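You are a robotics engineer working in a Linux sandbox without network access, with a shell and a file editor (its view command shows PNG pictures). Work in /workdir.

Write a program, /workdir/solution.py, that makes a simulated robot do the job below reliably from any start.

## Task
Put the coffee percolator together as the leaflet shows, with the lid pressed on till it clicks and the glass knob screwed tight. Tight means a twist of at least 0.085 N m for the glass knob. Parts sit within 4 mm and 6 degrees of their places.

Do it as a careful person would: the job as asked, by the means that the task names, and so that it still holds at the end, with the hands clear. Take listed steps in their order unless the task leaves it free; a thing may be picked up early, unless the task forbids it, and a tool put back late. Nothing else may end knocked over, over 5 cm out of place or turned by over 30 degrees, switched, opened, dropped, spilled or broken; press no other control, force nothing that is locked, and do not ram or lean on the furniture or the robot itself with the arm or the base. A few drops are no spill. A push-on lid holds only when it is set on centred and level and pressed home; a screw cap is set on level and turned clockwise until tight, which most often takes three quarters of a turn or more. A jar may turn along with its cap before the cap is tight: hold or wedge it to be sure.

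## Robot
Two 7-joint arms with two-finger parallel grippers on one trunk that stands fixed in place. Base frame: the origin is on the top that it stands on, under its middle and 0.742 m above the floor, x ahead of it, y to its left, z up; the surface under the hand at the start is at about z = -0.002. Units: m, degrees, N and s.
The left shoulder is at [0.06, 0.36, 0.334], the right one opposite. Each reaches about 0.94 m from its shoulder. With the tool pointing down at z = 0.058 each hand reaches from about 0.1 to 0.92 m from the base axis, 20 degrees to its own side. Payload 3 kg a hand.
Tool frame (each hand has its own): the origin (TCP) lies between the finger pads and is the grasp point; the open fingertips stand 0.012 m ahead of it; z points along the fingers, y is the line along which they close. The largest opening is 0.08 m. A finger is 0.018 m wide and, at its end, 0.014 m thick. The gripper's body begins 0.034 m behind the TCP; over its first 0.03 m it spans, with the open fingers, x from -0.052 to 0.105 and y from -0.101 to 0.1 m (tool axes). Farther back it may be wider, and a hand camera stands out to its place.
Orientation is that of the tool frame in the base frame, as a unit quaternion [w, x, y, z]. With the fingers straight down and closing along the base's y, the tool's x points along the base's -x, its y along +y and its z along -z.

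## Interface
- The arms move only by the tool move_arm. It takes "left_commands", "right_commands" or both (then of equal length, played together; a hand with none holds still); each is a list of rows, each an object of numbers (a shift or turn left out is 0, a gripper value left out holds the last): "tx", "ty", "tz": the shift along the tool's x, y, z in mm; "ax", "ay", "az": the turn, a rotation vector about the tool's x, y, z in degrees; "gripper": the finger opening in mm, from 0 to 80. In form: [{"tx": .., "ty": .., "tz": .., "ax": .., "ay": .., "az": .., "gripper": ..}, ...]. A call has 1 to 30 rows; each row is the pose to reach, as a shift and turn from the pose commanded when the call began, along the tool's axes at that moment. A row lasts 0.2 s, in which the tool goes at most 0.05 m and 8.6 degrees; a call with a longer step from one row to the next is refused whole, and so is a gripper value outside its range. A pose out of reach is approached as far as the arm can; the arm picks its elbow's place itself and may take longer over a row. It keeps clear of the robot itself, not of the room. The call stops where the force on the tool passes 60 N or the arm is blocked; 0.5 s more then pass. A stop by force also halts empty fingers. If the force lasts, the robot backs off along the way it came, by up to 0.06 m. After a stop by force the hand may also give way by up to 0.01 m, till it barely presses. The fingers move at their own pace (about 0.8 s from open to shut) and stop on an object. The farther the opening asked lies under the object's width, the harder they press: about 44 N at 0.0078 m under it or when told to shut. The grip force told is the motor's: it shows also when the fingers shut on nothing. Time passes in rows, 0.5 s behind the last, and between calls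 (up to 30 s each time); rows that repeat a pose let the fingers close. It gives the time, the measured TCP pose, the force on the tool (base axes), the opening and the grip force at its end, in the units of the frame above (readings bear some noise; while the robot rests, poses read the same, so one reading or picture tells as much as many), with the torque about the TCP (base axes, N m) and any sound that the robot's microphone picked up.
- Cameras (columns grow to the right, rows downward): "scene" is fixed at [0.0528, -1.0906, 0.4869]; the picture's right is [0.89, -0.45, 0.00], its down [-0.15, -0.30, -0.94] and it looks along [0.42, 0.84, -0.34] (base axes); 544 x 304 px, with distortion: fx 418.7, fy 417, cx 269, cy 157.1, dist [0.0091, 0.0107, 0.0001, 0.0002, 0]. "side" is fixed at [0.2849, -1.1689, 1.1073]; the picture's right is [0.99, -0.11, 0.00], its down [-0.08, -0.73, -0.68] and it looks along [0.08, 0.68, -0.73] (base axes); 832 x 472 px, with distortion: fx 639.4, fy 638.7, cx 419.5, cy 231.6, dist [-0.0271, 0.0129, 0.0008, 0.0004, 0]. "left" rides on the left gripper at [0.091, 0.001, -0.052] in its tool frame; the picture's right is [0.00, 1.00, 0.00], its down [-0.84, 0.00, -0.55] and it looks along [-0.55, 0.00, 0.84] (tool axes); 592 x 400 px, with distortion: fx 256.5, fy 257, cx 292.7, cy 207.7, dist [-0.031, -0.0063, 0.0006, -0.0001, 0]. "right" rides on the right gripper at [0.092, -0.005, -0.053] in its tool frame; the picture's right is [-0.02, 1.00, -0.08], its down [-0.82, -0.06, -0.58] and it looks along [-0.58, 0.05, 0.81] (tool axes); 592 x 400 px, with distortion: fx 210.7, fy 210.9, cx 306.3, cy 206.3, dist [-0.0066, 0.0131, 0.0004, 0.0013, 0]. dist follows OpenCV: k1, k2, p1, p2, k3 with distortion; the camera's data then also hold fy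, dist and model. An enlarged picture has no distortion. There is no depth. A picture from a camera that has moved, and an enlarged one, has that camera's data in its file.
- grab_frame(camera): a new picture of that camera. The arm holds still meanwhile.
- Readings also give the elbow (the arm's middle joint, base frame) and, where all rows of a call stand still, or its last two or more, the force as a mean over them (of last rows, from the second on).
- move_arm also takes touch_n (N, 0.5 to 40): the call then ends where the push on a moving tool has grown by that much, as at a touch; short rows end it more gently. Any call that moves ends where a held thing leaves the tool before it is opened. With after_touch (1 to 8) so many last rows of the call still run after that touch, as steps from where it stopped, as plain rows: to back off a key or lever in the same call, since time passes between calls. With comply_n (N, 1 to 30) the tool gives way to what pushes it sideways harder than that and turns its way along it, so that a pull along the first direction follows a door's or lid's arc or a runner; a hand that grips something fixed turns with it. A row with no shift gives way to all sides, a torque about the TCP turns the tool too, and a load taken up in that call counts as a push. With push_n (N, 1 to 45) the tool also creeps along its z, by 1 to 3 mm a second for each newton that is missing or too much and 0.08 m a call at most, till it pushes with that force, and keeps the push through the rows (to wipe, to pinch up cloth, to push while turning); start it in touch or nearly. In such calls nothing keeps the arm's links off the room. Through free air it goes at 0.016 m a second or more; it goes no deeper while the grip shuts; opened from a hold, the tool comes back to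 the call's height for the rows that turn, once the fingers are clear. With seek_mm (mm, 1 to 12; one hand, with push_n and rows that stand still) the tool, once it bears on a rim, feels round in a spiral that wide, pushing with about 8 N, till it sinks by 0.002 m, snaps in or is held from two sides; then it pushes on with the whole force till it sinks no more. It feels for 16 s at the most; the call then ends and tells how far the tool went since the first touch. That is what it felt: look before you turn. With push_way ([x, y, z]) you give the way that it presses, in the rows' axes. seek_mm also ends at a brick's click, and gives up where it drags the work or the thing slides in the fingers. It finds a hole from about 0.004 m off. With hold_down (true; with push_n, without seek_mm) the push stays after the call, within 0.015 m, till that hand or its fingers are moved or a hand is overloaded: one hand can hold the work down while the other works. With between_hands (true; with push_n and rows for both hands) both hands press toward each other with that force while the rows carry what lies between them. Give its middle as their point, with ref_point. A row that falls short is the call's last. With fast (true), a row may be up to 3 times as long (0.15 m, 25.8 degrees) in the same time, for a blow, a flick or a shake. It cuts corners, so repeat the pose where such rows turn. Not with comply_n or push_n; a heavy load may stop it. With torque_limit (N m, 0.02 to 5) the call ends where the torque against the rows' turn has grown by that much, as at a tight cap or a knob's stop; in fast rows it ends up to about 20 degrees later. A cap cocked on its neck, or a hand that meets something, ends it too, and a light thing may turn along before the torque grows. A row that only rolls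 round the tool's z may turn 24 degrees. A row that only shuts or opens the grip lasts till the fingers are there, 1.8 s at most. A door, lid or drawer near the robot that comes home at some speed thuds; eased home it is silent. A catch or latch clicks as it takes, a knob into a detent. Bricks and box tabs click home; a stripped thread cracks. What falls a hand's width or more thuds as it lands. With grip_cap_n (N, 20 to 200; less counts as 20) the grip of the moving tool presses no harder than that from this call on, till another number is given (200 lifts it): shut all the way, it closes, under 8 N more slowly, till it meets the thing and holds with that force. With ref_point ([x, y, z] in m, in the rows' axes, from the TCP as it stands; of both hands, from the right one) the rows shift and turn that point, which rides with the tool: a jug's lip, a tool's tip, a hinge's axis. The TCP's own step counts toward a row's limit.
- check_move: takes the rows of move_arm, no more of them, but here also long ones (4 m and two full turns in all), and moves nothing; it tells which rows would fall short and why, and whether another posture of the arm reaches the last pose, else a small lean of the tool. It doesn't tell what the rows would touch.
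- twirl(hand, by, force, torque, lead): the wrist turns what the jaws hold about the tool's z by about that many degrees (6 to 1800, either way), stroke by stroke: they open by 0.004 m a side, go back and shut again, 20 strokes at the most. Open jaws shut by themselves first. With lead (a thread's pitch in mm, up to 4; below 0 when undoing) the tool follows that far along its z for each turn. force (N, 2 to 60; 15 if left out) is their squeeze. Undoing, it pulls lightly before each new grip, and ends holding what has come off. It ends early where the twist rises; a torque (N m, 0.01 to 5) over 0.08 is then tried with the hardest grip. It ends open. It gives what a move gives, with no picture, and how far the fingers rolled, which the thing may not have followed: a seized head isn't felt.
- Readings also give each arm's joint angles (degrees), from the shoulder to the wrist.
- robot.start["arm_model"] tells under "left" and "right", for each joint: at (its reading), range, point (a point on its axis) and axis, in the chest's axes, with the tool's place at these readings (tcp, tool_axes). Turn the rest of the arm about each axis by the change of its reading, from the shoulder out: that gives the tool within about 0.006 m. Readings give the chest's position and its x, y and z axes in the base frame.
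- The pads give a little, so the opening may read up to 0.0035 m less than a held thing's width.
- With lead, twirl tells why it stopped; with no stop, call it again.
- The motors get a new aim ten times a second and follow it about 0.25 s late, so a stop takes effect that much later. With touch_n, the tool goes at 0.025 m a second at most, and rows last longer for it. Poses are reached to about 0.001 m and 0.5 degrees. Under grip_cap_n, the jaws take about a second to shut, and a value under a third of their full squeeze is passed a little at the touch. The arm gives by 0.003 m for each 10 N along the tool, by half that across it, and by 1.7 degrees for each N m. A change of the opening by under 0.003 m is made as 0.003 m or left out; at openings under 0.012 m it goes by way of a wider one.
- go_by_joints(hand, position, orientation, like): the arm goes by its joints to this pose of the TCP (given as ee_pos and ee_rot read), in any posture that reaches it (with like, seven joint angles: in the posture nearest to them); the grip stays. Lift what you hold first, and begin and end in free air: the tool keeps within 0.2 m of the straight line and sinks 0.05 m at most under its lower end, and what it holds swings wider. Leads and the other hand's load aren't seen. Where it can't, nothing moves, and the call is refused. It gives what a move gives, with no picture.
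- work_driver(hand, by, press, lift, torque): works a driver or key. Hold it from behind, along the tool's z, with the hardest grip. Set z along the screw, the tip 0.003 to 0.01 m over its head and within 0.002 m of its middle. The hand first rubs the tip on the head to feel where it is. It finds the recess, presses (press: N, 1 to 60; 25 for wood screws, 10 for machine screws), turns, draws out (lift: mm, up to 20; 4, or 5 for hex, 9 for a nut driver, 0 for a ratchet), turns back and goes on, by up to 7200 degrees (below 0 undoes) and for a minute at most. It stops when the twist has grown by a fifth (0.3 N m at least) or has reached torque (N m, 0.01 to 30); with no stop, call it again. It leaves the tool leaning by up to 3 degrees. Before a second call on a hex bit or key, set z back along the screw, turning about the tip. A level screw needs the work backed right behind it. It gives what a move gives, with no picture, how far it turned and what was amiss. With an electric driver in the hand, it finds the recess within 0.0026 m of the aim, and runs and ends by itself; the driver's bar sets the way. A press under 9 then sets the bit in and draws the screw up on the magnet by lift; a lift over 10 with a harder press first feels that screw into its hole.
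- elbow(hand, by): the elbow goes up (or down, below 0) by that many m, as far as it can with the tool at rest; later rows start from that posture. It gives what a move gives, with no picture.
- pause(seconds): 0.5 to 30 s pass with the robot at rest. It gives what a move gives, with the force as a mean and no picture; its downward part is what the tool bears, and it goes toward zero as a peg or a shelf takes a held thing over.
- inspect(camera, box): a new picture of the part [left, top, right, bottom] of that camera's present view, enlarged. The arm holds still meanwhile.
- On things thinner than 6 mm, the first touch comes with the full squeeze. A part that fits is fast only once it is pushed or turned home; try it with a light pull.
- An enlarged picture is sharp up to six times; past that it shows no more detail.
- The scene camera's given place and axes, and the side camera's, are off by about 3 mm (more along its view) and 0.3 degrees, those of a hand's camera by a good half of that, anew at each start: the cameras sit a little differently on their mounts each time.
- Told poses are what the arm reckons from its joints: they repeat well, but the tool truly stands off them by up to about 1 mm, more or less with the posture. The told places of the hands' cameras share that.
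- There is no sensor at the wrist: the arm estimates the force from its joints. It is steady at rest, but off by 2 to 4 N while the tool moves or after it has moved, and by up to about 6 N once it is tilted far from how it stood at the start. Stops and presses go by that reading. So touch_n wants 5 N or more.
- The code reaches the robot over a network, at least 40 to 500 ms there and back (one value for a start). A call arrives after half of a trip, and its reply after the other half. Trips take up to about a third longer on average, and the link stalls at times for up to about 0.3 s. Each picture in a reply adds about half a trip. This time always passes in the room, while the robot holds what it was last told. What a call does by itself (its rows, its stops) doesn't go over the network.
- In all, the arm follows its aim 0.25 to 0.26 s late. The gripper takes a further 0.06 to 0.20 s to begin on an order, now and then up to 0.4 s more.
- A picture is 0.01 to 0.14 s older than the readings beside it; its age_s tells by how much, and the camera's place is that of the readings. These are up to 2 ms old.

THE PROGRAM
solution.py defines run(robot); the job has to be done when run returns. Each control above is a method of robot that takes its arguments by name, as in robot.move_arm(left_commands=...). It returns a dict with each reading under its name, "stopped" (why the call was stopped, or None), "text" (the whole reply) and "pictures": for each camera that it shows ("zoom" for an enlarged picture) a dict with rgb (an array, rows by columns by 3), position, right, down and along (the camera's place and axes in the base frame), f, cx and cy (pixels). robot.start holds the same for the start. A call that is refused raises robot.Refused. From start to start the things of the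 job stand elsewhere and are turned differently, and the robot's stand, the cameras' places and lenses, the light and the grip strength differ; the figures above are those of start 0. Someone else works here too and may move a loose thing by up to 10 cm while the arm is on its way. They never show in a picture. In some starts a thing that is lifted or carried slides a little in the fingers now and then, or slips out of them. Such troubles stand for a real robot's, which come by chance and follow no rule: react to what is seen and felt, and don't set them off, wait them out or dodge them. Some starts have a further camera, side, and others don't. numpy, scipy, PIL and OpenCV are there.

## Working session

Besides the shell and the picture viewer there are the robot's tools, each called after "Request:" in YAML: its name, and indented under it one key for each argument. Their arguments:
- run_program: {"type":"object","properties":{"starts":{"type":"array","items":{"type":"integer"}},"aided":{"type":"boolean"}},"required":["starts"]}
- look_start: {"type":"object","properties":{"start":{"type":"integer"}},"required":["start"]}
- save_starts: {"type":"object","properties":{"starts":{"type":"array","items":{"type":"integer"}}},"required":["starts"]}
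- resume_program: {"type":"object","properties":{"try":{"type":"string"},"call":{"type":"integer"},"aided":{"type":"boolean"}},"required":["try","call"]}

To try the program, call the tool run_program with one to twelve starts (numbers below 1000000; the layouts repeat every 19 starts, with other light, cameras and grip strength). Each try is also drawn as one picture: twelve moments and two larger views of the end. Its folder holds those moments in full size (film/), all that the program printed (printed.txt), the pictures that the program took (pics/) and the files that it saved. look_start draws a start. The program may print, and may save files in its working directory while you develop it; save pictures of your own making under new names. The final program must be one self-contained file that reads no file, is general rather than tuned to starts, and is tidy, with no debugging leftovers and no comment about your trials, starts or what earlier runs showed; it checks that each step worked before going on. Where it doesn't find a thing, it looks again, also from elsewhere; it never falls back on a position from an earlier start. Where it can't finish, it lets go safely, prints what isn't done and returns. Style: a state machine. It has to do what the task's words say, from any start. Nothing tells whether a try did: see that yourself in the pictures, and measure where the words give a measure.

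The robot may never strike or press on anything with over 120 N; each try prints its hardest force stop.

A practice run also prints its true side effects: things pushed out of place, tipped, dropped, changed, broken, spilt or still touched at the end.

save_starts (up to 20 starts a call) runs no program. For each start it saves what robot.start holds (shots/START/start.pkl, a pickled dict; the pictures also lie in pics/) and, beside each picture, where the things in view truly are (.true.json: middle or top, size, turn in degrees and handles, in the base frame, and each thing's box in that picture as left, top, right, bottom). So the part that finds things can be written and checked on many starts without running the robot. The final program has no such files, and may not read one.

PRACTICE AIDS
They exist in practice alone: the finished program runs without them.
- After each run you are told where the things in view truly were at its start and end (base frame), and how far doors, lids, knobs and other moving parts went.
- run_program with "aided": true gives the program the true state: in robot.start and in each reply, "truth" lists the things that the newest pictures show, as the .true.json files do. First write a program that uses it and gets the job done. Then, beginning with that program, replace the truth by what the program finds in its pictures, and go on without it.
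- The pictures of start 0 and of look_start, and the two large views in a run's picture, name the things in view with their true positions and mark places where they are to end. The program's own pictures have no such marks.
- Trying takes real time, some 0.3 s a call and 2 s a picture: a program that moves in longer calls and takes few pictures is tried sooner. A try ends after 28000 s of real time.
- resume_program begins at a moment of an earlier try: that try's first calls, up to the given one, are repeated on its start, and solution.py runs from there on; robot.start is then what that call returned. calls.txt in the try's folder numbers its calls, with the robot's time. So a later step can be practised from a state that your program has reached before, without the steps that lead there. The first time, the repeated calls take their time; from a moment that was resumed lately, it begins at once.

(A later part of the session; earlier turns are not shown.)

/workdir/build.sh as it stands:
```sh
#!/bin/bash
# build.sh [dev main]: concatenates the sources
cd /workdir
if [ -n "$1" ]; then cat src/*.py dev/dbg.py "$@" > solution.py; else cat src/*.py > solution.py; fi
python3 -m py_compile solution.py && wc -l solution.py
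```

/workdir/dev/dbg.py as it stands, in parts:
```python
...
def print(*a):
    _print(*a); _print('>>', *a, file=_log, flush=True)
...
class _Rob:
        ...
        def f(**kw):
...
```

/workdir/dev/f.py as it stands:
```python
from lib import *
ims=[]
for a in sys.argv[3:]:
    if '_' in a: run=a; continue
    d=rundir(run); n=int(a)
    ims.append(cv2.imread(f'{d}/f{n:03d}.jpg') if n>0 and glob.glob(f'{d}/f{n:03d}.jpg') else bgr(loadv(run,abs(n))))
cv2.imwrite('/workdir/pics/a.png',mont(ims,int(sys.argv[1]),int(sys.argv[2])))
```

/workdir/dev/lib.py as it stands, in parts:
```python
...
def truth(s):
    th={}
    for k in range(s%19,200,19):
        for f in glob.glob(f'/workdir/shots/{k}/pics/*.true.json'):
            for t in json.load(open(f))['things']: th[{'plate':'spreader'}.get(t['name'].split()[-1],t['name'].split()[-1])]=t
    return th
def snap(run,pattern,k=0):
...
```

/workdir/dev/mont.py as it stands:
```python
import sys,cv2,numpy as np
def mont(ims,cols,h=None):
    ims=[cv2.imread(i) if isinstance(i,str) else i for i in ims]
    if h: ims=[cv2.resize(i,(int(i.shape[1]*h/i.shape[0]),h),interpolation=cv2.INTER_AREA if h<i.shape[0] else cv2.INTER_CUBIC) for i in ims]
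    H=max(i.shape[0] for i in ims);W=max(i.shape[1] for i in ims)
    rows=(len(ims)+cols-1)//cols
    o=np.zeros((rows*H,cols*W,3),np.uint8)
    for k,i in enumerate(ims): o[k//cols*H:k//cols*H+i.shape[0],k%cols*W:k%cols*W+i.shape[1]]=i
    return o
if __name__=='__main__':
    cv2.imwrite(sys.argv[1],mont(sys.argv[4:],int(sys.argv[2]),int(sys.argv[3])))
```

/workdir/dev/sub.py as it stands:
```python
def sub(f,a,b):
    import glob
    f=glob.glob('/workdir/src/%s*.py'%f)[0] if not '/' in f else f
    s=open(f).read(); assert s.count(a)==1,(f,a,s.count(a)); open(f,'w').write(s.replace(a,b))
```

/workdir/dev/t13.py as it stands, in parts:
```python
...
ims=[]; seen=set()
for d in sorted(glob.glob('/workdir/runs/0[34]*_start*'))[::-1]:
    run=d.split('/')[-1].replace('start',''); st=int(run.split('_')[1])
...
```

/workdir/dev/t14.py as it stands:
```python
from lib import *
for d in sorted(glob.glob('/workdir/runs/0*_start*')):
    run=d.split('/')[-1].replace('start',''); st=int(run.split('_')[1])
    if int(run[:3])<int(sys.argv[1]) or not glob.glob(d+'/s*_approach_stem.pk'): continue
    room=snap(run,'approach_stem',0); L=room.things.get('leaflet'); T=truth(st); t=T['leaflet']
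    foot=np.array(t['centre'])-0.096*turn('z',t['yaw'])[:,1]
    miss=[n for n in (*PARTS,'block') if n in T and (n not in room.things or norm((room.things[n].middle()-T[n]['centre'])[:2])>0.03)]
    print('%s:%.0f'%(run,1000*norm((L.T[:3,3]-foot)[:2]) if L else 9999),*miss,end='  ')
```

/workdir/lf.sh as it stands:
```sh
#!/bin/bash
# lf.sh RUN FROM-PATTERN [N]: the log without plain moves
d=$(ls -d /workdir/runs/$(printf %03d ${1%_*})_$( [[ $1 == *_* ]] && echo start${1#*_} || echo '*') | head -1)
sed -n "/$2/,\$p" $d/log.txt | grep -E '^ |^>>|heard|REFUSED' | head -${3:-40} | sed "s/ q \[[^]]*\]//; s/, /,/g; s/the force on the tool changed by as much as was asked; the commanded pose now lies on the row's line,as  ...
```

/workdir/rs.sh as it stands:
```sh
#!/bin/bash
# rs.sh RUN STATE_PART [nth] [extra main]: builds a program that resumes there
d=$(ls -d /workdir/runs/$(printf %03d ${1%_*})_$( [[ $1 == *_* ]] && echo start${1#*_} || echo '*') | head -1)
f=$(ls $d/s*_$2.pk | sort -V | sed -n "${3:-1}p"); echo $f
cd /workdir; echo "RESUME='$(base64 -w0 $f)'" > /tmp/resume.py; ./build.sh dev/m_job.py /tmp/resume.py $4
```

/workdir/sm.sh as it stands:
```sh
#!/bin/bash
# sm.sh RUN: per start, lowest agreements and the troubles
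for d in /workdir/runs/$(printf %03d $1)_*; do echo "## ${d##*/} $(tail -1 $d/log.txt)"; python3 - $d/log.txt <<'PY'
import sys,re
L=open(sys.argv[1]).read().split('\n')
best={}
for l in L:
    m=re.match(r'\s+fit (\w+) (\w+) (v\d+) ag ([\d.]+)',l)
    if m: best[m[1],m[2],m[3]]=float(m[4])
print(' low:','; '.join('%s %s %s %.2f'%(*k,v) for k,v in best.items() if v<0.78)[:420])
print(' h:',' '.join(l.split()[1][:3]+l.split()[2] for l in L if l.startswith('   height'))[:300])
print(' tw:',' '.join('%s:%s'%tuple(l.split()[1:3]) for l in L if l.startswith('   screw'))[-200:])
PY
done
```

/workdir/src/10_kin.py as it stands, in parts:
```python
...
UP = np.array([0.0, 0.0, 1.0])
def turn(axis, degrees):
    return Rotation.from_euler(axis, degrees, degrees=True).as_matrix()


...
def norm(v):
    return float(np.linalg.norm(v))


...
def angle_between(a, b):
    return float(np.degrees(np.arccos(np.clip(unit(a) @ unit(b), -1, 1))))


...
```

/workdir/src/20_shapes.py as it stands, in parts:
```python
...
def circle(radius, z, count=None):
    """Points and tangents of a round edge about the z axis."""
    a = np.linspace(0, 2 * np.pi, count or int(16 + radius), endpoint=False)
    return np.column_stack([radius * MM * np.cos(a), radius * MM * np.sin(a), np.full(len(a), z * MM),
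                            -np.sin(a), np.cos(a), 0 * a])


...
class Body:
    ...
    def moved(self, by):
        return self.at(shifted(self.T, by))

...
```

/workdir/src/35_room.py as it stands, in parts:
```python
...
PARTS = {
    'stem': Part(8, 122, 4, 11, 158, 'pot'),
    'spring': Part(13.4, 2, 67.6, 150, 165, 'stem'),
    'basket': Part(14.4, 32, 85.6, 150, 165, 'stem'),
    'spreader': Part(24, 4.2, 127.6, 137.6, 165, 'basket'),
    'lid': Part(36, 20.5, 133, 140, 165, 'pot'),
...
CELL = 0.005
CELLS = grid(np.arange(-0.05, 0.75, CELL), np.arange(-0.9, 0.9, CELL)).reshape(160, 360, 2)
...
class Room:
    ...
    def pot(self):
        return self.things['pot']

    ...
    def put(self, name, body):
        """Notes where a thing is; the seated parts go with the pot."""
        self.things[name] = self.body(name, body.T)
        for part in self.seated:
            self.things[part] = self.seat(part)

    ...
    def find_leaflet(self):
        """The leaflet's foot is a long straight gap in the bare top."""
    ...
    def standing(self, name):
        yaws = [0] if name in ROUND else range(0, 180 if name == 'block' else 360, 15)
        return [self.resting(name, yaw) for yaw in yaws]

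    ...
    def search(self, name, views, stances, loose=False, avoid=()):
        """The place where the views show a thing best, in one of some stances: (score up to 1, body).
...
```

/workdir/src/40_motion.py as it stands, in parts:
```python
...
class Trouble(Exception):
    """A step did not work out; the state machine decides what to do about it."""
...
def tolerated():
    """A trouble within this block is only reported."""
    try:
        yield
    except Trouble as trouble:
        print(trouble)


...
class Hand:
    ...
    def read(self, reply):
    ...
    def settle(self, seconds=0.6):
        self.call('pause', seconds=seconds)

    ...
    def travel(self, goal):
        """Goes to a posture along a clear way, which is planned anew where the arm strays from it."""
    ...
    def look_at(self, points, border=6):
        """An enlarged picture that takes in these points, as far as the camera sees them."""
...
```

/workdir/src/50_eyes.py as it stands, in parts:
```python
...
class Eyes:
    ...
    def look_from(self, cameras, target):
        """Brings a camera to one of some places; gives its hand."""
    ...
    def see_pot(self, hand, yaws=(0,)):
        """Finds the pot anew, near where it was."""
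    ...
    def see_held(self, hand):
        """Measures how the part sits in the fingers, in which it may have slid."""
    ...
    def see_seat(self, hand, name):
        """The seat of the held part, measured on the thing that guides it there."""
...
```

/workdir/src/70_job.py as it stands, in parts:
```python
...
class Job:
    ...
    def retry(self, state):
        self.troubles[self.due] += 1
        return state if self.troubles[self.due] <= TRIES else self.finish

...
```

Request:
run_program:
  starts: [76,78,79,81,86,88,89,91]
  aided: true

```text
start 76: the program ran to its end; ended at 522 s after 340 calls; force stops 0; side effects: none; picture: runs/047_start76/film.png
truly, at the start (base frame, m): percolator pot middle [0.261, -0.094, 0.063], turned -31.0 degrees; pump stem middle [0.452, 0.073, 0.066], turned 156.0 degrees; brass spring middle [0.483, 0.142, 0.006], turned -159.0 degrees; coffee basket middle [0.143, 0.081, 0.022], turned 159.0 degrees; spreader plate middle [0.255, 0.166, 0.005], turned -6.0 degrees; pot handle middle [0.498, -0.338, 0.045], turned -63.0 degrees; pot lid middle [0.466, -0.077, 0.013], turned 147.0 degrees; glass knob middle [0.327, -0.282, 0.014], turned -140.0 degrees; leaflet middle [0.662, -0.454, 0.128], turned -87.0 degrees; handle block middle [0.353, -0.464, 0.014], turned -119.0 degrees
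truly, at the end (base frame, m): percolator pot middle [0.268, -0.097, 0.063], turned -50.0 degrees; pump stem middle [0.279, -0.109, 0.07], turned 87.0 degrees; brass spring middle [0.279, -0.109, 0.069], turned 120.0 degrees; coffee basket middle [0.279, -0.109, 0.102], turned 107.0 degrees; spreader plate middle [0.28, -0.109, 0.124], turned -56.0 degrees; pot handle middle [0.325, -0.166, 0.071], turned -50.0 degrees; pot lid middle [0.278, -0.108, 0.137], turned 129.0 degrees; glass knob middle [0.278, -0.108, 0.161], turned 112.0 degrees
The percolator is put together.

start 78: the program ran to its end; ended at 1440 s after 663 calls; force stops 0; side effects: none; picture: runs/047_start78/film.png
truly, at the start (base frame, m): percolator pot middle [0.314, -0.036, 0.06], turned -152.0 degrees; pump stem middle [0.457, -0.01, 0.063], turned 75.0 degrees; brass spring middle [0.369, 0.077, -0.001], turned -34.0 degrees; coffee basket middle [0.268, -0.194, 0.016], turned 149.0 degrees; spreader plate middle [0.54, 0.168, -0.002], turned 136.0 degrees; pot handle middle [0.39, -0.257, 0.041], turned -4.0 degrees; pot lid middle [0.194, 0.288, 0.007], turned -93.0 degrees; glass knob middle [0.266, 0.126, 0.007], turned 48.0 degrees; leaflet middle [0.55, -0.283, 0.123], turned -95.0 degrees
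truly, at the end (base frame, m): percolator pot middle [0.316, -0.036, 0.06], turned -174.0 degrees; pump stem middle [0.301, -0.038, 0.067], turned 32.0 degrees; brass spring middle [0.3, -0.038, 0.067], turned -89.0 degrees; coffee basket middle [0.301, -0.037, 0.101], turned 178.0 degrees; spreader plate middle [0.301, -0.037, 0.125], turned 84.0 degrees; pot handle middle [0.222, -0.045, 0.068], turned -174.0 degrees; pot lid middle [0.3, -0.037, 0.139], turned -70.0 degrees; glass knob middle [0.3, -0.037, 0.164], turned 42.0 degrees
stem: it slipped out of the fingers
basket: it slipped out of the fingers
knob: it has not taken the pot along, so it may be short of its stop
knob: it is not to be seen there
knob: it is not to be seen there
handle: it slipped out of the fingers
The percolator is put together.

start 79: the program ran to its end; ended at 642 s after 353 calls; force stops 0; side effects: none; picture: runs/047_start79/film.png
truly, at the start (base frame, m): percolator pot middle [0.279, -0.068, 0.067], turned -102.0 degrees; pump stem middle [0.35, 0.415, 0.07], turned 77.0 degrees; brass spring middle [0.474, 0.103, 0.007], turned 152.0 degrees; coffee basket middle [0.201, 0.26, 0.024], turned 87.0 degrees; spreader plate middle [0.346, 0.118, 0.005], turned 64.0 degrees; pot handle middle [0.503, -0.096, 0.048], turned -2.0 degrees; pot lid middle [0.433, -0.263, 0.014], turned -116.0 degrees; glass knob middle [0.303, -0.207, 0.015], turned 77.0 degrees; leaflet middle [0.667, -0.196, 0.121], turned -91.0 degrees; handle block middle [0.325, -0.331, 0.015], turned -132.0 degrees
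truly, at the end (base frame, m): percolator pot middle [0.292, -0.086, 0.067], turned 178.0 degrees; pump stem middle [0.276, -0.086, 0.074], turned 14.0 degrees; brass spring middle [0.277, -0.086, 0.074], turned 69.0 degrees; spreader plate middle [0.276, -0.086, 0.133], turned -38.0 degrees; pot handle middle [0.196, -0.084, 0.076], turned 178.0 degrees; pot lid middle [0.276, -0.086, 0.147], turned -176.0 degrees; glass knob middle [0.276, -0.086, 0.173], turned 74.0 degrees
spreader: the spreader is not where it was
The percolator is put together.

start 81: the program ran to its end; ended at 560 s after 308 calls; force stops 0; side effects: none; picture: runs/047_start81/film.png
truly, at the start (base frame, m): percolator pot middle [0.361, -0.023, 0.059], turned -75.0 degrees; pump stem middle [0.438, 0.156, 0.062], turned 177.0 degrees; brass spring middle [0.22, -0.096, -0.001], turned -19.0 degrees; coffee basket middle [0.447, -0.213, 0.016], turned 36.0 degrees; spreader plate middle [0.476, 0.248, -0.002], turned 85.0 degrees; pot handle middle [0.221, -0.204, 0.04], turned 71.0 degrees; pot lid middle [0.234, 0.201, 0.007], turned 95.0 degrees; glass knob middle [0.472, 0.039, 0.007], turned 93.0 degrees; leaflet middle [0.696, -0.31, 0.117], turned -85.0 degrees
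truly, at the end (base frame, m): percolator pot middle [0.368, -0.025, 0.059], turned -87.0 degrees; pump stem middle [0.369, -0.042, 0.066], turned 150.0 degrees; brass spring middle [0.369, -0.042, 0.066], turned -24.0 degrees; coffee basket middle [0.369, -0.042, 0.1], turned 12.0 degrees; spreader plate middle [0.37, -0.042, 0.123], turned 40.0 degrees; pot handle middle [0.374, -0.118, 0.067], turned -87.0 degrees; pot lid middle [0.369, -0.041, 0.136], turned 49.0 degrees; glass knob middle [0.369, -0.041, 0.161], turned 140.0 degrees
The percolator is put together.

start 86: the program ran to its end; ended at 690 s after 448 calls; force stops 0; side effects: none; picture: runs/047_start86/film.png
truly, at the start (base frame, m): percolator pot middle [0.288, -0.098, 0.068], turned 71.0 degrees; pump stem middle [0.508, -0.047, 0.071], turned 29.0 degrees; brass spring middle [0.259, 0.149, 0.008], turned 168.0 degrees; coffee basket middle [0.135, 0.018, 0.025], turned -12.0 degrees; spreader plate middle [0.569, 0.201, 0.006], turned -102.0 degrees; pot handle middle [0.281, -0.217, 0.049], turned 6.0 degrees; pot lid middle [0.288, -0.332, 0.015], turned -2.0 degrees; glass knob middle [0.389, -0.469, 0.016], turned 34.0 degrees; leaflet middle [0.574, -0.389, 0.129], turned -77.0 degrees
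truly, at the end (base frame, m): percolator pot middle [0.285, -0.094, 0.068], turned 51.0 degrees; pump stem middle [0.295, -0.081, 0.075], turned -18.0 degrees; brass spring middle [0.295, -0.082, 0.075], turned 122.0 degrees; coffee basket middle [0.295, -0.082, 0.11], turned -41.0 degrees; spreader plate middle [0.295, -0.082, 0.133], turned -171.0 degrees; pot handle middle [0.345, -0.02, 0.076], turned 51.0 degrees; pot lid middle [0.295, -0.081, 0.147], turned 7.0 degrees; glass knob middle [0.295, -0.081, 0.172], turned -21.0 degrees
spring: the spring is not where it was
knob: it has not taken the pot along, so it may be short of its stop
The percolator is put together.

start 88: the program ran to its end; ended at 742 s after 391 calls; force stops 0; side effects: none; picture: runs/047_start88/film.png
truly, at the start (base frame, m): percolator pot middle [0.272, 0.099, 0.063], turned -165.0 degrees; pump stem middle [0.351, 0.252, 0.066], turned 123.0 degrees; brass spring middle [0.447, -0.007, 0.005], turned -78.0 degrees; coffee basket middle [0.472, 0.099, 0.021], turned -116.0 degrees; spreader plate middle [0.297, 0.419, 0.004], turned 124.0 degrees; pot handle middle [0.101, -0.03, 0.045], turned -71.0 degrees; pot lid middle [0.465, -0.077, 0.012], turned -101.0 degrees; glass knob middle [0.197, -0.073, 0.013], turned 29.0 degrees; leaflet middle [0.655, -0.174, 0.122], turned -87.0 degrees
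truly, at the end (base frame, m): percolator pot middle [0.253, 0.08, 0.063], turned 63.0 degrees; pump stem middle [0.26, 0.093, 0.069], turned -13.0 degrees; brass spring middle [0.26, 0.093, 0.069], turned 140.0 degrees; coffee basket middle [0.261, 0.092, 0.102], turned 131.0 degrees; spreader plate middle [0.261, 0.092, 0.125], turned 27.0 degrees; pot handle middle [0.294, 0.161, 0.07], turned 63.0 degrees; pot lid middle [0.26, 0.094, 0.138], turned 123.0 degrees
The percolator is put together.

start 89: the program ran to its end; ended at 623 s after 347 calls; force stops 0; side effects: none; picture: runs/047_start89/film.png
truly, at the start (base frame, m): percolator pot middle [0.335, 0.034, 0.066], turned -98.0 degrees; pump stem middle [0.233, 0.308, 0.069], turned 148.0 degrees; brass spring middle [0.213, -0.116, 0.007], turned -136.0 degrees; coffee basket middle [0.351, 0.327, 0.024], turned -54.0 degrees; spreader plate middle [0.5, 0.078, 0.006], turned -3.0 degrees; pot handle middle [0.168, -0.283, 0.048], turned 140.0 degrees; pot lid middle [0.413, -0.126, 0.014], turned 8.0 degrees; glass knob middle [0.273, -0.176, 0.015], turned 173.0 degrees; leaflet middle [0.609, -0.25, 0.131], turned -95.0 degrees; handle block middle [0.312, -0.388, 0.027], turned -87.0 degrees
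truly, at the end (base frame, m): percolator pot middle [0.346, 0.029, 0.066], turned -120.0 degrees; pump stem middle [0.337, 0.016, 0.073], turned 108.0 degrees; brass spring middle [0.337, 0.015, 0.073], turned -149.0 degrees; coffee basket middle [0.337, 0.016, 0.107], turned -94.0 degrees; spreader plate middle [0.337, 0.016, 0.129], turned -42.0 degrees; pot handle middle [0.299, -0.052, 0.074], turned -120.0 degrees; pot lid middle [0.338, 0.015, 0.143], turned 14.0 degrees; glass knob middle [0.338, 0.015, 0.168], turned -117.0 degrees
The percolator is put together.

start 91: the program ran to its end; ended at 500 s after 321 calls; force stops 0; side effects: none; picture: runs/047_start91/film.png
truly, at the start (base frame, m): percolator pot middle [0.223, -0.031, 0.06], turned -119.0 degrees; pump stem middle [0.545, 0.027, 0.063], turned -33.0 degrees; brass spring middle [0.473, 0.269, 0.002], turned 85.0 degrees; coffee basket middle [0.419, -0.077, 0.018], turned -174.0 degrees; spreader plate middle [0.318, 0.141, 0.0], turned -128.0 degrees; pot handle middle [0.342, -0.25, 0.042], turned 154.0 degrees; pot lid middle [0.473, -0.315, 0.009], turned -75.0 degrees; glass knob middle [0.41, -0.153, 0.009], turned -138.0 degrees; leaflet middle [0.68, -0.259, 0.122], turned -75.0 degrees; handle block middle [0.356, -0.491, 0.009], turned -107.0 degrees
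truly, at the end (base frame, m): percolator pot middle [0.227, -0.036, 0.06], turned -127.0 degrees; pump stem middle [0.219, -0.048, 0.067], turned -101.0 degrees; brass spring middle [0.218, -0.048, 0.067], turned 44.0 degrees; coffee basket middle [0.219, -0.048, 0.1], turned -180.0 degrees; spreader plate middle [0.219, -0.048, 0.123], turned -137.0 degrees; pot handle middle [0.172, -0.109, 0.068], turned -127.0 degrees; pot lid middle [0.218, -0.048, 0.136], turned -61.0 degrees; glass knob middle [0.218, -0.048, 0.161], turned 162.0 degrees
The percolator is put together.
```

```bash
cd /workdir/dev; python3 t14.py 47; echo; cat > t15.py <<'EOF'
from lib import *
ims=[]
for run in ('46_64','40_45','47_78','47_81','47_88','46_77'):
    room=snap(run,'approach_stem',0); L=room.things['leaflet']
    im=cv2.cvtColor((room.bare*255).astype(np.uint8),8); p=L.T[:3,3]
    cv2.circle(im,(int((p[1]+0.9)/CELL),int((p[0]+0.05)/CELL)),4,(0,0,255),-1); ims.append(im)
cv2.imwrite('../pics/a.png',mont(ims,3,190))
EOF
python3 t15.py; cd ..; W=130 ./lf.sh 47_78 "not taken the pot" 90 | grep -v "see_pot\|search \(block\|handle\|pot\)" | head -48;  ./lf.sh 47_79 "== take spreader" 8 | grep "take\|  *locate spreader (";  ./lf.sh 47_86 "== take spring" 12| grep "take\|locate spring ("
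```

```text
047_76:7  047_78:1  047_79:14  047_81:8  047_86:10  047_88:17  047_89:2  047_91:3  
>> knob: it has not taken the pot along,so it may be short of its stop
 search knob v75..76 109 score 0.00 (([489.,-130., 4.]),'tilt 0 yaw 0') cpu 1
 search knob v75..76 112 score 0.46 (([303.,-39.,171.]),'tilt 19 yaw -137') cpu 8
 search knob v77..78 112 score 0.31 (([299.,-36.,165.]),'tilt 4 yaw -154') cpu 7
 measure knob v78 ag 0.70 at [299.6 -35.1 150.7] d [0.1 0.2 0.5] tilt 0.1 yaw -156.7 s 0.978
 measure knob v77 ag 0.59 at [300. -35.1 150.7] d [0.4 -0. 0.] yaw -156.7 s 0.978
 measure knob v78 ag 0.82 at [299.6 -35.1 150.7] d [-0. 0. 0.] yaw -156.7 s 0.978
 search knob v75..76 84 score 0.19 (([487.,-80., 15.]),'tilt 13 yaw -153') cpu 6
 search knob v79..80 84 score 0.18 (([492.,-82., 14.]),'tilt 7 yaw -150') cpu 2
 measure knob v80 ag 0.47 at [491. -81.9 -1.1] d [0.2 -0.3 -0.4] tilt 0.9 yaw -155.8 s 1.003
 measure knob v79 ag 0.42 at [490.9 -81.8 -1.1] d [-0. 0.1 -0.] yaw -155.8 s 1.003
 locate knob None true ([0.299,-0.039,0.164],63.0,0)
>> knob: it is not to be seen there
 search knob v81..96 1 score 0.00 (([617.,658., 4.]),'tilt 0 yaw 0') cpu 1
 search knob v81..96 108 score 0.14 (([481.,-81., 8.]),'tilt 157 yaw -78') cpu 9
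 search knob v99..100 109 score 0.00 None cpu 0
 search knob v99..100 112 score 0.51 (([299.,-39.,160.]),'tilt 20 yaw -145') cpu 8
 search knob v101..102 112 score 0.22 (([303.,-40.,168.]),'tilt 19 yaw -136') cpu 7
 measure knob v102 ag 0.56 at [296.2 -36.6 154.6] d [-2.7 1.1 -0.2] tilt 10.2 yaw -152.0 s 1.040
 measure knob v101 ag 0.51 at [296. -36.9 154.6] d [-0.3 -0.2 0.] yaw -152.0 s 1.040
 measure knob v102 ag 0.64 at [296.3 -36.7 154.6] d [0. -0. 0.] yaw -152.0 s 1.040
 measure knob v102 ag 0.65 at [303.4 -40.2 156.] d [0.5 -0.3 3.3] yaw -155.7 s 0.965
 measure knob v101 ag 0.54 at [303.3 -40.4 156.] d [-0.1 -0.2 0.] yaw -155.7 s 0.965
 measure knob v102 ag 0.77 at [303.4 -40.2 156.] d [-0. 0. 0.] yaw -155.7 s 0.965
 search knob v99..100 84 score 0.33 (([470.,-249., 1.]),'tilt 23 yaw -164') cpu 7
 search knob v103..104 84 score 0.12 (([463.,-325., 39.]),'tilt 27 yaw -164') cpu 3
 measure knob v104 ag 0.30 at [469.3 -326.5 25.4] d [0.1 -0.1 -0.3] tilt 1.2 yaw -151.7 s 0.991
 measure knob v103 ag 0.43 at [469.3 -326.5 25.4] d [0. -0. 0.] yaw -151.7 s 0.991
 locate knob None true ([0.299,-0.039,0.164],63.0,0)
>> knob: it is not to be seen there
 search knob v105..120 1 score 0.00 (([357.,-27., 4.]),'tilt 0 yaw -0') cpu 2
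 search knob v105..120 108 score 0.15 (([480.,-77., 8.]),'tilt 157 yaw -80') cpu 9
 search knob v123..124 109 score 0.00 None cpu 0
 search knob v123..124 112 score 0.47 (([299.,-39.,161.]),'tilt 24 yaw -137') cpu 8
 search knob v125..126 112 score 0.34 (([300.,-40.,160.]),'tilt 28 yaw -178') cpu 7
 measure knob v126 ag 0.53 at [304.1 -44.7 146.7] d [-0.1 0.4 -0.7] tilt 1.4 yaw -158.4 s 1.014
 measure knob v125 ag 0.64 at [304. -44.7 146.7] d [-0. -0. 0.] yaw -158.4 s 1.014
 measure knob v125 ag 0.67 at [298.5 -39.4 146.5] d [-0.6 -1.2 0.] yaw -160.5 s 1.005
 measure knob v126 ag 0.76 at [299.6 -37.5 146.5] d [0.6 0.7 0.] yaw -160.5 s 1.005
 search knob v123..124 84 score 0.27 (([469.,-247., 2.]),'tilt 24 yaw -171') cpu 6
 search knob v127..128 84 score 0.08 (([472.,-253., 20.]),'tilt 3 yaw -155') cpu 3
 measure knob v128 ag 0.28 at [470.7 -253.3 5.3] d [-0. -0.1 -0.7] tilt 0.2 yaw -157.4 s 1.004
 measure knob v127 ag 0.49 at [470.5 -253.4 5.3] d [-0.1 -0.1 0.] yaw -157.4 s 1.004
 locate knob (([299.,-38.,161.]),0) true ([0.299,-0.039,0.164],63.0,0)
 take knob v129 ag 0.81 at [298.8 -39. 147.] d [0.3 -0.1 0.4] yaw -160.5 s 1.003
 take knob v130 ag 0.77 at [299.7 -39.2 148.2] d [0.9 -0.2 1.2] yaw -160.5 s 0.995
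 take knob v130 ag 0.77 at [299.8 -39.2 148.4] d [-0.6 -0.7 -1.1] yaw -160.5 s 0.994
 screw 650 0.28 18.4 171.0
 take spreader v41 ag 0.04 at [345.4 128.9 -3.] d [0.6 0.6 -0.] yaw -0.1 s 0.996
 locate spreader (([314.,162., -1.]),0) true ([0.312,0.163,0.005],64.0,0)
 take spring v27 ag 0.00 at [253.8 137.5 -1.6] d [0. 0. 0.] yaw 0.7 s 0.988
 locate spring (([211.,102., 8.]),0) true ([0.211,0.102,0.008],169.0,0)
 take spring v33 ag 1.00 at [211.2 102.3 -1.2] d [-0.2 -0.1 -0.3] yaw 1.2 s 0.958
 take spring v34 ag 0.94 at [211.1 102.4 -1.4] d [-0.1 0.1 -0.1] yaw 1.2 s 0.963
 take spring v34 ag 0.94 at [211.1 102.5 -1.3] d [-1.8 -0.4 -2.5] yaw 1.2 s 0.962
```

View /workdir/pics/a.png

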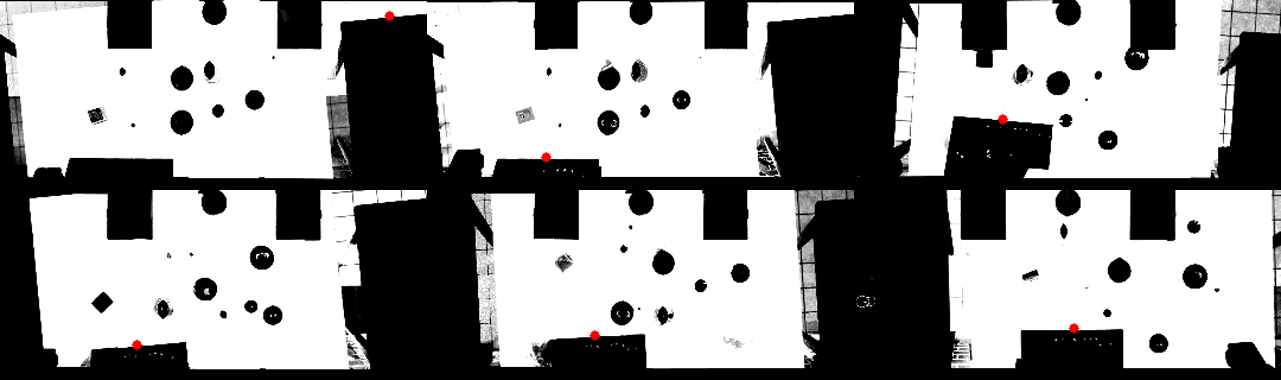

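```bash
cd /workdir/dev; cat > e.py <<'EOF'
from sub import sub
sub('35',"""        \"\"\"The leaflet's foot is a long straight gap in the bare top.\"\"\"
        found = []
""","""        \"\"\"The leaflet's foot is a long straight gap in the bare top ahead of the robot.\"\"\"
        right, left = np.clip(self.sides, -0.8, 0.8)
        ahead = (CELLS[..., 0] > 0.25) & (CELLS[..., 1] > right + 0.1) & (CELLS[..., 1] < left - 0.1)
        found = []
""")
sub('35',"score = cv2.filter2D(self.bare, -1, around / around.sum() - under / under.sum())","score = cv2.filter2D(self.bare, -1, around / around.sum() - under / under.sum()) * np.where(ahead, 1, 0.7)")
EOF
python3 e.py; cat > t15.py <<'EOF'
from lib import *
import zlib
for d in sorted(glob.glob('/workdir/runs/0[34]*_start*')):
    run=d.split('/')[-1].replace('start',''); st=int(run.split('_')[1]); f=glob.glob(d+'/s*_approach_stem.pk')
    if not f: continue
    room=snap(run,'approach_stem',0); D=pickle.loads(zlib.decompress(open(f[0],'rb').read()))
    if 'sides' not in D['room']: continue
    room.sides=D['room']['sides'][1]; room.things.pop('leaflet'); room.find_leaflet(); L=room.things.get('leaflet'); t=truth(st)['leaflet']
    foot=np.array(t['centre'])-0.096*turn('z',t['yaw'])[:,1]
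    print('%d:%.0f(%.2f,%.2f)'%(st,1000*norm((L.T[:3,3]-foot)[:2]) if L else 9999,*room.sides),end=' ')
EOF
python3 t15.py; python3 f.py 3 290 47_78 77 78 101 102 125 126; grep -h "^   screw\|^>>\|see_pot" ../runs/047_start78/log.txt | sed -n '/screw/,$p' | cut -c1-110 | head -20
```

```text
13:2(-0.72,1.00) 18:17(-0.82,0.45) 2:1(-0.65,0.71) 7:11(-0.89,0.48) 7:11(-0.89,0.48) 13:2(-0.72,1.00) 2:1(-0.65,0.71) 8:12(-0.78,0.49) 13:2(-0.72,1.00) 39:8(-0.40,0.86) 4:13(-0.81,0.61) 44:24(-0.72,0.55) 45:11(-0.88,0.52) 47:3(-0.67,0.59) 52:4(-0.84,0.43) 64:14(-0.88,0.52) 65:12(-0.84,0.56) 66:3(-0.68,0.59) 68:6(-0.88,0.52) 71:8(-0.84,0.43) 77:8(-0.40,1.00) 76:7(-0.78,0.49) 78:1(-0.72,0.70) 79:14(-0.65,0.61) 81:8(-0.81,0.55) 86:10(-0.74,0.52) 88:17(-0.61,0.68) 89:2(-0.72,1.00) 91:3(-0.81,0.59)    screw 136 0.01 12.0 170.2
   screw 198 0.08 13.4 170.5
   screw 205 -0.01 14.9 171.2
   screw 257 0.03 14.9 170.4
   screw 302 0.08 14.9 170.8
   screw 310 0.04 16.4 170.6
   screw 447 0.05 16.4 170.0
   screw 493 0.02 16.5 170.7
   screw 536 -0.01 16.9 170.6
   screw 580 -0.01 17.4 171.1
   screw 609 0.12 17.8 170.8
   screw 617 0.12 19.3 170.8
   screw 624 0.07 20.8 171.1
   screw 636 0.27 20.8 171.5
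   fit see_pot closed v73 ag 0.91 at [299.4 -37.6  -9.2] d [0.  0.5 0.4] tilt 0.0 yaw -157.5 s 0.990
>> knob: it has not taken the pot along, so it may be short of its stop
   fit see_pot closed v74 ag 0.95 at [299.5 -37.5  -9.2] d [ 0.1  0.  -0.1] tilt 0.0 yaw -157.4 s 0.990
>> knob: it is not to be seen there
   fit see_pot closed v97 ag 0.97 at [298.9 -38.4 -10.2] d [ 0.  -0.3  0.7] tilt 0.0 yaw -157.2 s 0.990
   fit see_pot closed v98 ag 0.96 at [298.9 -38.2 -10.1] d [-0.   0.2  0. ] tilt 0.0 yaw -157.1 s 0.990
```

View /workdir/pics/a.png

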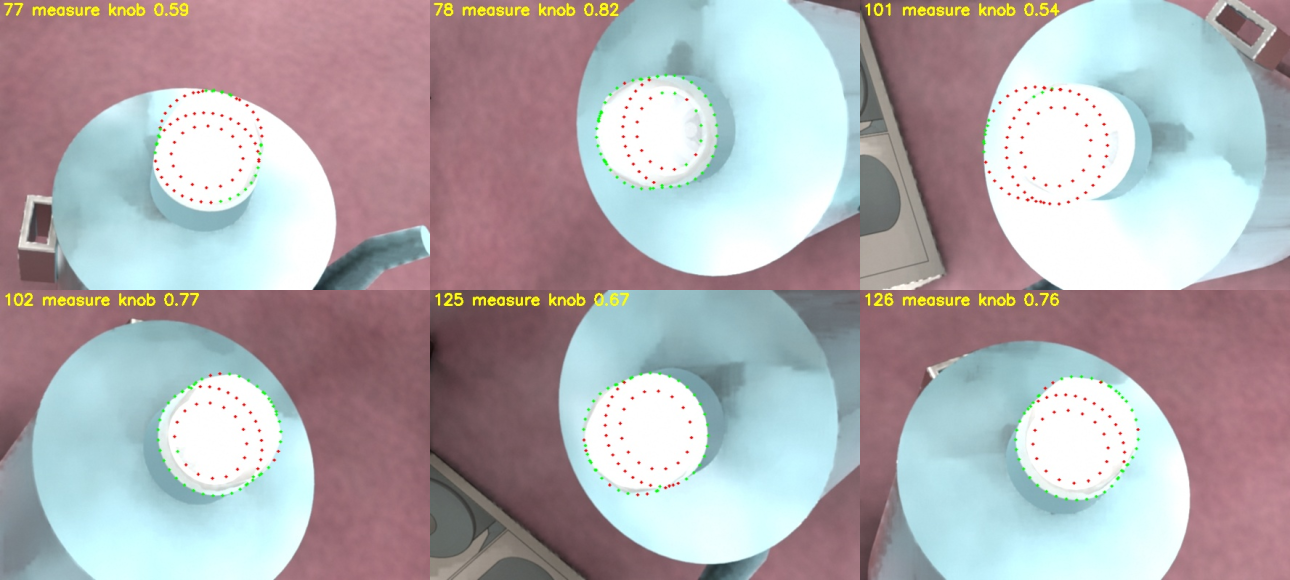

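```bash
cd /workdir/dev; cat > e.py <<'EOF'
from sub import sub
sub('50',"if score > (0.32 if loose else 0.28) and","if score > 0.28 and")
sub('70',"""            if angle_between(before, self.room.pot.T[:3, 0]) < 7:
                raise Trouble('it has not taken the pot along, so it may be short of its stop')
""","""            if angle_between(before, self.room.pot.T[:3, 0]) < 7 and self.fastened['knob'] < 3:
                print('knob: it has not taken the pot along, so it may be short of its stop')
                return self.retry(self.approach)
""")
EOF
python3 e.py; cd ..; ./sm.sh 47 | cut -c1-260
```

```text
## 047_start76 seated 7 cpu 105
 low: 
 h: ste1.9 spr111.1 bas85.8 spr127.0 lid133.8 kno165.7 han26.5
 tw: 137:0.01 273:0.01 410:0.01 545:0.01 577:0.0 605:-0.02 633:0.04 661:0.04 689:-0.02 716:0.02 744:-0.01 772:0.1 778:0.11 785:0.19 792:0.14 799:0.12
## 047_start78 seated 7 cpu 364
 low: measure knob v77 0.59; measure knob v80 0.47; measure knob v79 0.42; measure knob v102 0.77; measure knob v101 0.54; measure knob v104 0.30; measure knob v103 0.43; measure knob v126 0.76; measure knob v125 0.67; measure knob v128 0.28; measure knob v127
 h: ste5.7 spr111.6 bas87.3 spr128.7 lid135.8 kno164.2 han28.2
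 tw: 136:0.01 198:0.08 205:-0.01 257:0.03 302:0.08 310:0.04 447:0.05 493:0.02 536:-0.01 580:-0.01 609:0.12 617:0.12 624:0.07 636:0.27 650:0.28 657:0.33
## 047_start79 seated 7 cpu 103
 low: take spreader v41 0.04
 h: ste5.6 spr111.0 bas86.4 spr128.9 lid134.5 kno164.0 han27.8
 tw: 139:-0.11 277:-0.14 415:0.06 552:-0.03 581:0.03 615:0.19 623:0.25 630:0.28
## 047_start81 seated 7 cpu 55
 low: 
 h: ste3.7 spr110.8 bas86.2 spr127.1 lid135.0 kno164.4 han26.3
 tw: 138:0.02 275:0.0 413:0.0 550:-0.01 578:0.0 607:-0.02 635:0.05 648:0.22 656:0.2 663:0.23
## 047_start86 seated 7 cpu 105
 low: take spring v27 0.00; measure knob v70 0.70; measure knob v69 0.71; see_pot closed v89 0.76
 h: ste3.2 spr111.4 bas86.0 spr127.5 lid134.0 kno165.7 han27.2
 tw: 132:0.03 264:-0.02 300:-0.02 432:0.01 564:-0.04 592:0.0 621:0.01 649:-0.04 677:-0.02 704:0.01 728:0.15 734:0.16 742:0.32 750:0.25 757:0.33
## 047_start88 seated 7 cpu 151
 low: see_seat stem v38 0.76
 h: ste4.3 spr111.0 bas84.7 spr127.0 lid134.1 kno163.5 han27.1
 tw: 15:0.01 140:0.01 266:0.0 319:0.04 336:0.06 462:0.01 486:0.0 536:-0.02 576:0.1 583:0.1 590:0.18 596:0.19
## 047_start89 seated 7 cpu 116
 low: 
 h: ste4.1 spr110.6 bas87.0 spr128.0 lid133.9 kno165.5 han26.9
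 tw: 139:-0.01 279:0.02 419:0.02 558:-0.01 588:-0.02 617:0.0 647:0.12 654:0.26 661:0.15 669:0.16
## 047_start91 seated 7 cpu 66
 low: 
 h: ste3.3 spr111.1 bas86.4 spr127.8 lid134.3 kno165.7 han28.5
 tw: 14:-0.22 154:-0.08 294:0.02 434:-0.03 573:-0.12 603:-0.19 632:-0.05 662:-0.18 692:0.04 722:0.04 751:0.27 758:0.3
```

```bash
cd /workdir; cat > dev/slips.py <<'EOF'
import glob,re,sys
for f in sorted(glob.glob('/workdir/runs/0*/log.txt')):
    if int(f.split('/')[-2][:3])<int(sys.argv[1]): continue
    L=open(f).read().split('\n'); st=''
    for i,l in enumerate(L):
        if l.startswith('=='): st=l.split()[1]
        if l.startswith('>>') and 'slipped' in l:
            t=next((re.search(r'true (.*)',x)[1] for x in L[i:] if x.startswith('   locate')),None)
            z=re.search(r'\[([^\]]*)\]',L[i-1]); print(f.split('/')[-2].replace('start',''),l.split()[1],st,L[i-1].split()[1],z and z[1].replace(' ',''),t and t.replace(' ',''))
EOF
python3 dev/slips.py 20
```

```text
028_10 basket: take move 0.1362,0.0187,0.096 ([0.226,0.041,0.025],-17.0,0)
028_6 stem: take move 0.4286,0.1774,0.1821 ([0.427,0.178,0.065],-55.0,0)
028_6 spreader: carry go_b 0.4425,0.2531,0.0955 ([0.454,0.284,0.001],-35.0,0)
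033_25 spreader: take move 0.4386,0.3239,0.0754 ([0.439,0.323,0.001],-30.0,0)
033_25 lid: take move 0.3821,-0.3298,0.0969 ([0.391,-0.336,0.01],109.0,0)
033_25 lid: take move 0.3907,-0.337,0.0911 ([0.389,-0.335,0.01],111.0,0)
033_25 handle: set_down go_b 0.286,-0.1046,0.2272 ([0.192,-0.133,0.004],-56.0,90)
035_18 spreader: take move 0.4932,-0.1168,0.0847 ([0.493,-0.118,0.006],11.0,0)
038_13 spreader: take move 0.4821,0.0655,0.0724 ([0.482,0.066,0.006],3.0,0)
038_13 handle: take move 0.189,-0.2636,0.13 ([0.19,-0.294,0.018],134.0,61)
038_13 handle: take move 0.3609,-0.1326,0.1503 ([0.373,-0.112,0.018],-121.0,61)
040_52 lid: carry go_b 0.5197,0.0279,0.2172 ([0.517,0.028,0.014],126.0,0)
040_52 handle: carry go_b 0.2674,-0.4958,0.1911 ([0.323,-0.498,0.024],165.0,90)
046_64 spreader: carry go_b 0.375,0.0057,0.1561 ([0.385,0.011,0.006],88.0,0)
046_64 knob: take move 0.2533,-0.3842,0.0927 ([0.238,-0.322,0.015],-15.0,157)
046_65 spring: carry go_b 0.3435,-0.1416,0.1896 ([0.345,-0.146,0.0],119.0,0)
047_78 stem: take move 0.4558,-0.01,0.1694 ([0.456,-0.01,0.063],73.0,0)
047_78 basket: take move 0.2684,-0.1938,0.1036 ([0.273,-0.199,0.016],148.0,0)
047_78 handle: carry go_b 0.2685,-0.1775,0.2313 ([0.259,-0.188,0.001],175.0,90)
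```

```bash
cd /workdir; grep -h "fit see_pot" runs/0{3[3-9],4[0-9]}_*/log.txt | awk '{printf "%.1f\n",int($6*10)/10}' | sort | uniq -c | tr '\n' ';'; echo; grep "fit see_pot" runs/0{3[3-9],4[0-9]}_*/log.txt | awk '$7<0.66' | cut -c6-110 | head; grep -h "is not where it was" runs/0*/printed.txt | sort | uniq -c
```

```text
     12 0.7;     53 0.8;    534 0.9;    227 1.0;
      2 basket: it is not where it was
      1 basket: the basket is not where it was
      4 basket: the pot is not where it was
      1 handle: the handle is not where it was
      1 handle: the socket is not where it was
      1 knob: it is not where it was
      7 knob: the knob is not where it was
      2 knob: the pot is not where it was
      5 lid: the pot is not where it was
      2 spreader: it is not where it was
      2 spreader: the spreader is not where it was
      1 spring: the spring is not where it was
      9 the pot is not where it was
```

```bash
cd /workdir/dev; cat > e.py <<'EOF'
from sub import sub
sub('50',"""        if agreeing < 0.4:
            raise Trouble('the pot is not where it was')
        self.room.put('pot', pot)
""","""        if agreeing < 0.55:
            raise Trouble('the pot is not where it was')
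        self.room.put('pot', pot)

    def seek_pot(self, hand):
        \"\"\"Looks from higher up for the pot, which has been moved.\"\"\"
        room, axis = self.room, self.room.pot.T[:3, 3]
        hand.look_from([axis + 0.5 * UP], axis)
        score, pot = room.search('pot', [hand.look_at(axis + circle(170, 140, 16)[:, :3])], room.standing('pot'))
        if score > 0.15:
            room.put('pot', pot)
        self.see_pot(hand, range(0, 360, 3))
""")
sub('50',"""        self.see_pot(hand)
        room, guide = self.room, PARTS[name].guide
""","""        room, guide = self.room, PARTS[name].guide
""")
sub('70',"""        hand.travel(placing[1])
        hand.settle()
        return self.insert
""","""        hand.travel(placing[1])
        hand.settle()
        self.eyes.see_held(hand)
        with tolerated():
            self.eyes.see_pot(hand)
            return self.insert
        self.eyes.seek_pot(hand)
        return self.retry(self.carry)
""")
sub('70',"""    def carry(self):
""","""    def carry(self):
        \"\"\"Brings the part beside its seat, and makes sure that the pot is still there.\"\"\"
""")
sub('70',"""        self.eyes.see_held(hand)
        self.goal = self.eyes.see_seat(hand, name)
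""","""        self.goal = self.eyes.see_seat(hand, name)
""")
sub('35',"    WALL = 0.78\n","    WALL = 0.78                        # the arms keep behind this x\n")
EOF
python3 e.py; cat > x_c.py <<'EOF'
def experiment(job, robot):
    moves={'stem':(0.06,-0.07,0),'spring':(-0.02,0.02,0),'basket':(0.0,0.09,0),'lid':(-0.07,-0.02,0)}
    carry=job.carry
    def c():
        if job.due in moves: job.room.put('pot',job.room.pot.moved(moves.pop(job.due)))
        return carry()
    job.carry=c; job.begin=c; job.screw=job.finish; job.run()
EOF
cd ..; ./rs.sh 47_81 carry_stem 1 dev/x_c.py
```

```text
/workdir/runs/047_start81/s049_carry_stem.pk
2305 solution.py
```

Request:
resume_program:
  try: "047_start81"
  call: 49
  aided: true

```text
start 81: the program ran to its end; ended at 429 s after 194 calls; force stops 0; side effects: none; picture: runs/048_start81/film.png
truly, at the start (base frame, m): percolator pot middle [0.361, -0.023, 0.059], turned -75.0 degrees; pump stem middle [0.438, 0.156, 0.062], turned 177.0 degrees; brass spring middle [0.22, -0.096, -0.001], turned -19.0 degrees; coffee basket middle [0.447, -0.213, 0.016], turned 36.0 degrees; spreader plate middle [0.476, 0.248, -0.002], turned 85.0 degrees; pot handle middle [0.221, -0.204, 0.04], turned 71.0 degrees; pot lid middle [0.234, 0.201, 0.007], turned 95.0 degrees; glass knob middle [0.472, 0.039, 0.007], turned 93.0 degrees; leaflet middle [0.696, -0.31, 0.117], turned -85.0 degrees
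truly, at the end (base frame, m): percolator pot middle [0.361, -0.021, 0.059], turned -74.0 degrees; pump stem middle [0.366, -0.037, 0.066], turned 162.0 degrees; brass spring middle [0.365, -0.037, 0.066], turned 107.0 degrees; coffee basket middle [0.366, -0.036, 0.1], turned 20.0 degrees; spreader plate middle [0.366, -0.037, 0.123], turned 52.0 degrees; pot handle middle [0.221, -0.204, 0.04], turned 71.0 degrees; pot lid middle [0.365, -0.037, 0.136], turned 25.0 degrees; glass knob middle [0.5, 0.1, 0.007], turned 123.0 degrees
the pot is not where it was
the pot is not where it was
the pot is not where it was
the pot is not where it was
Not done: knob, handle not put on.
```

```bash
cd /workdir; grep "see_pot\|search pot\|^>>" runs/048_*/log.txt | awk '/search/ || /^>>/ || $6<0.85' | cut -c1-120
```

```text
   fit see_pot pot v24 ag 0.25 at [ 439.9 -102.2   -9. ] d [ 0.  -0.   0.1] tilt 0.0 yaw -74.8 s 0.971
>> the pot is not where it was
   search pot v25..25 24 score 0.49 (array([365., -37.,  59.]), 'tilt 0 yaw -75') cpu 1
   fit see_pot pot v34 ag 0.23 at [363.5 -32.7  -8.9] d [1.9 0.3 0.6] tilt 0.0 yaw -73.9 s 0.971
>> the pot is not where it was
   search pot v35..35 24 score 0.60 (array([367., -38.,  59.]), 'tilt 0 yaw -75') cpu 1
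   fit see_pot pot v45 ag 0.17 at [365.1  75.2  -9.2] d [2.2 0.5 0.1] tilt 0.0 yaw -76.1 s 0.971
>> the pot is not where it was
   search pot v46..46 24 score 0.17 (array([364., -38.,  59.]), 'tilt 0 yaw -74') cpu 1
   fit see_pot pot v51 ag 0.81 at [365.1 -37.2  -9.6] d [ 0.3  0.1 -0.1] tilt 0.0 yaw -78.0 s 0.971
   fit see_pot pot v58 ag 0.82 at [366.  -37.6  -9.2] d [ 0.1  0.1 -0.1] tilt 0.0 yaw -78.6 s 0.971
   fit see_pot pot v63 ag 0.07 at [283.  -58.   -9.2] d [ 0.1 -0.2 -0. ] tilt 0.0 yaw -78.6 s 0.971
>> the pot is not where it was
   search pot v64..64 24 score 0.25 (array([367., -39.,  59.]), 'tilt 0 yaw -75') cpu 1
>> Not done: knob, handle not put on.
```

```bash
cd /workdir; sed -i 's/        if score > 0.15:\n            room.put(.pot., pot)/X/' src/50_eyes.py; cd dev; cat > e.py <<'EOF'
from sub import sub
sub('50',"""        if score > 0.15:
            room.put('pot', pot)""","""        if score > 0.1:
            room.put('pot', pot)""")
EOF
python3 e.py; cd ..; ./build.sh; cat > dev/lint.py <<'EOF'
import ast,re,collections,builtins
s=open('/workdir/solution.py').read(); t=ast.parse(s)
loads=collections.Counter(); stores={}
for n in ast.walk(t):
    if isinstance(n,ast.Name): (loads.update([n.id]) if isinstance(n.ctx,ast.Load) else stores.setdefault(n.id,n.lineno))
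    if isinstance(n,ast.Attribute): (loads.update([n.attr]) if isinstance(n.ctx,ast.Load) else stores.setdefault(n.attr,n.lineno))
    if isinstance(n,(ast.FunctionDef,ast.ClassDef)): stores[n.name]=n.lineno
    if isinstance(n,(ast.Import,ast.ImportFrom)):
        for a in n.names: stores[a.asname or a.name]=n.lineno
print('unused:',[(k,v) for k,v in stores.items() if not loads[k] and not k.startswith('_')])
for f in ast.walk(t):
    if isinstance(f,ast.FunctionDef):
        L={n.id for n in ast.walk(f) if isinstance(n,ast.Name) and isinstance(n.ctx,ast.Load)}
        S={n.id for n in ast.walk(f) if isinstance(n,ast.Name) and isinstance(n.ctx,ast.Store)}|{a.arg for a in f.args.args}
        u=S-L-{'_','self'}
        if u: print('unused local',f.name,u)
G={}; exec(compile(s,'x','exec'),G)
import symtable
def walk(tb):
    for sym in tb.get_symbols():
        if sym.is_global() and sym.is_referenced() and sym.get_name() not in G and not hasattr(builtins,sym.get_name()): print('undefined',tb.get_name(),sym.get_name())
    for c in tb.get_children(): walk(c)
walk(symtable.symtable(s,'x','exec'))
print('long:',[(i+1,len(l)) for i,l in enumerate(s.split('\n')) if len(l)>120])
EOF
python3 dev/lint.py; cat build.sh
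```

```text
2154 solution.py
unused: [('shoulder', 160)]
undefined top y
undefined top x
long: [(419, 134), (683, 121), (696, 122), (812, 122), (830, 122), (1041, 122), (1198, 123), (1216, 121), (1390, 124), (1429, 122), (1556, 121), (1573, 121), (1704, 127), (1719, 125)]
#!/bin/bash
# build.sh [dev main]: concatenates the sources
cd /workdir
if [ -n "$1" ]; then cat src/*.py dev/dbg.py "$@" > solution.py; else cat src/*.py > solution.py; fi
python3 -m py_compile solution.py && wc -l solution.py
```

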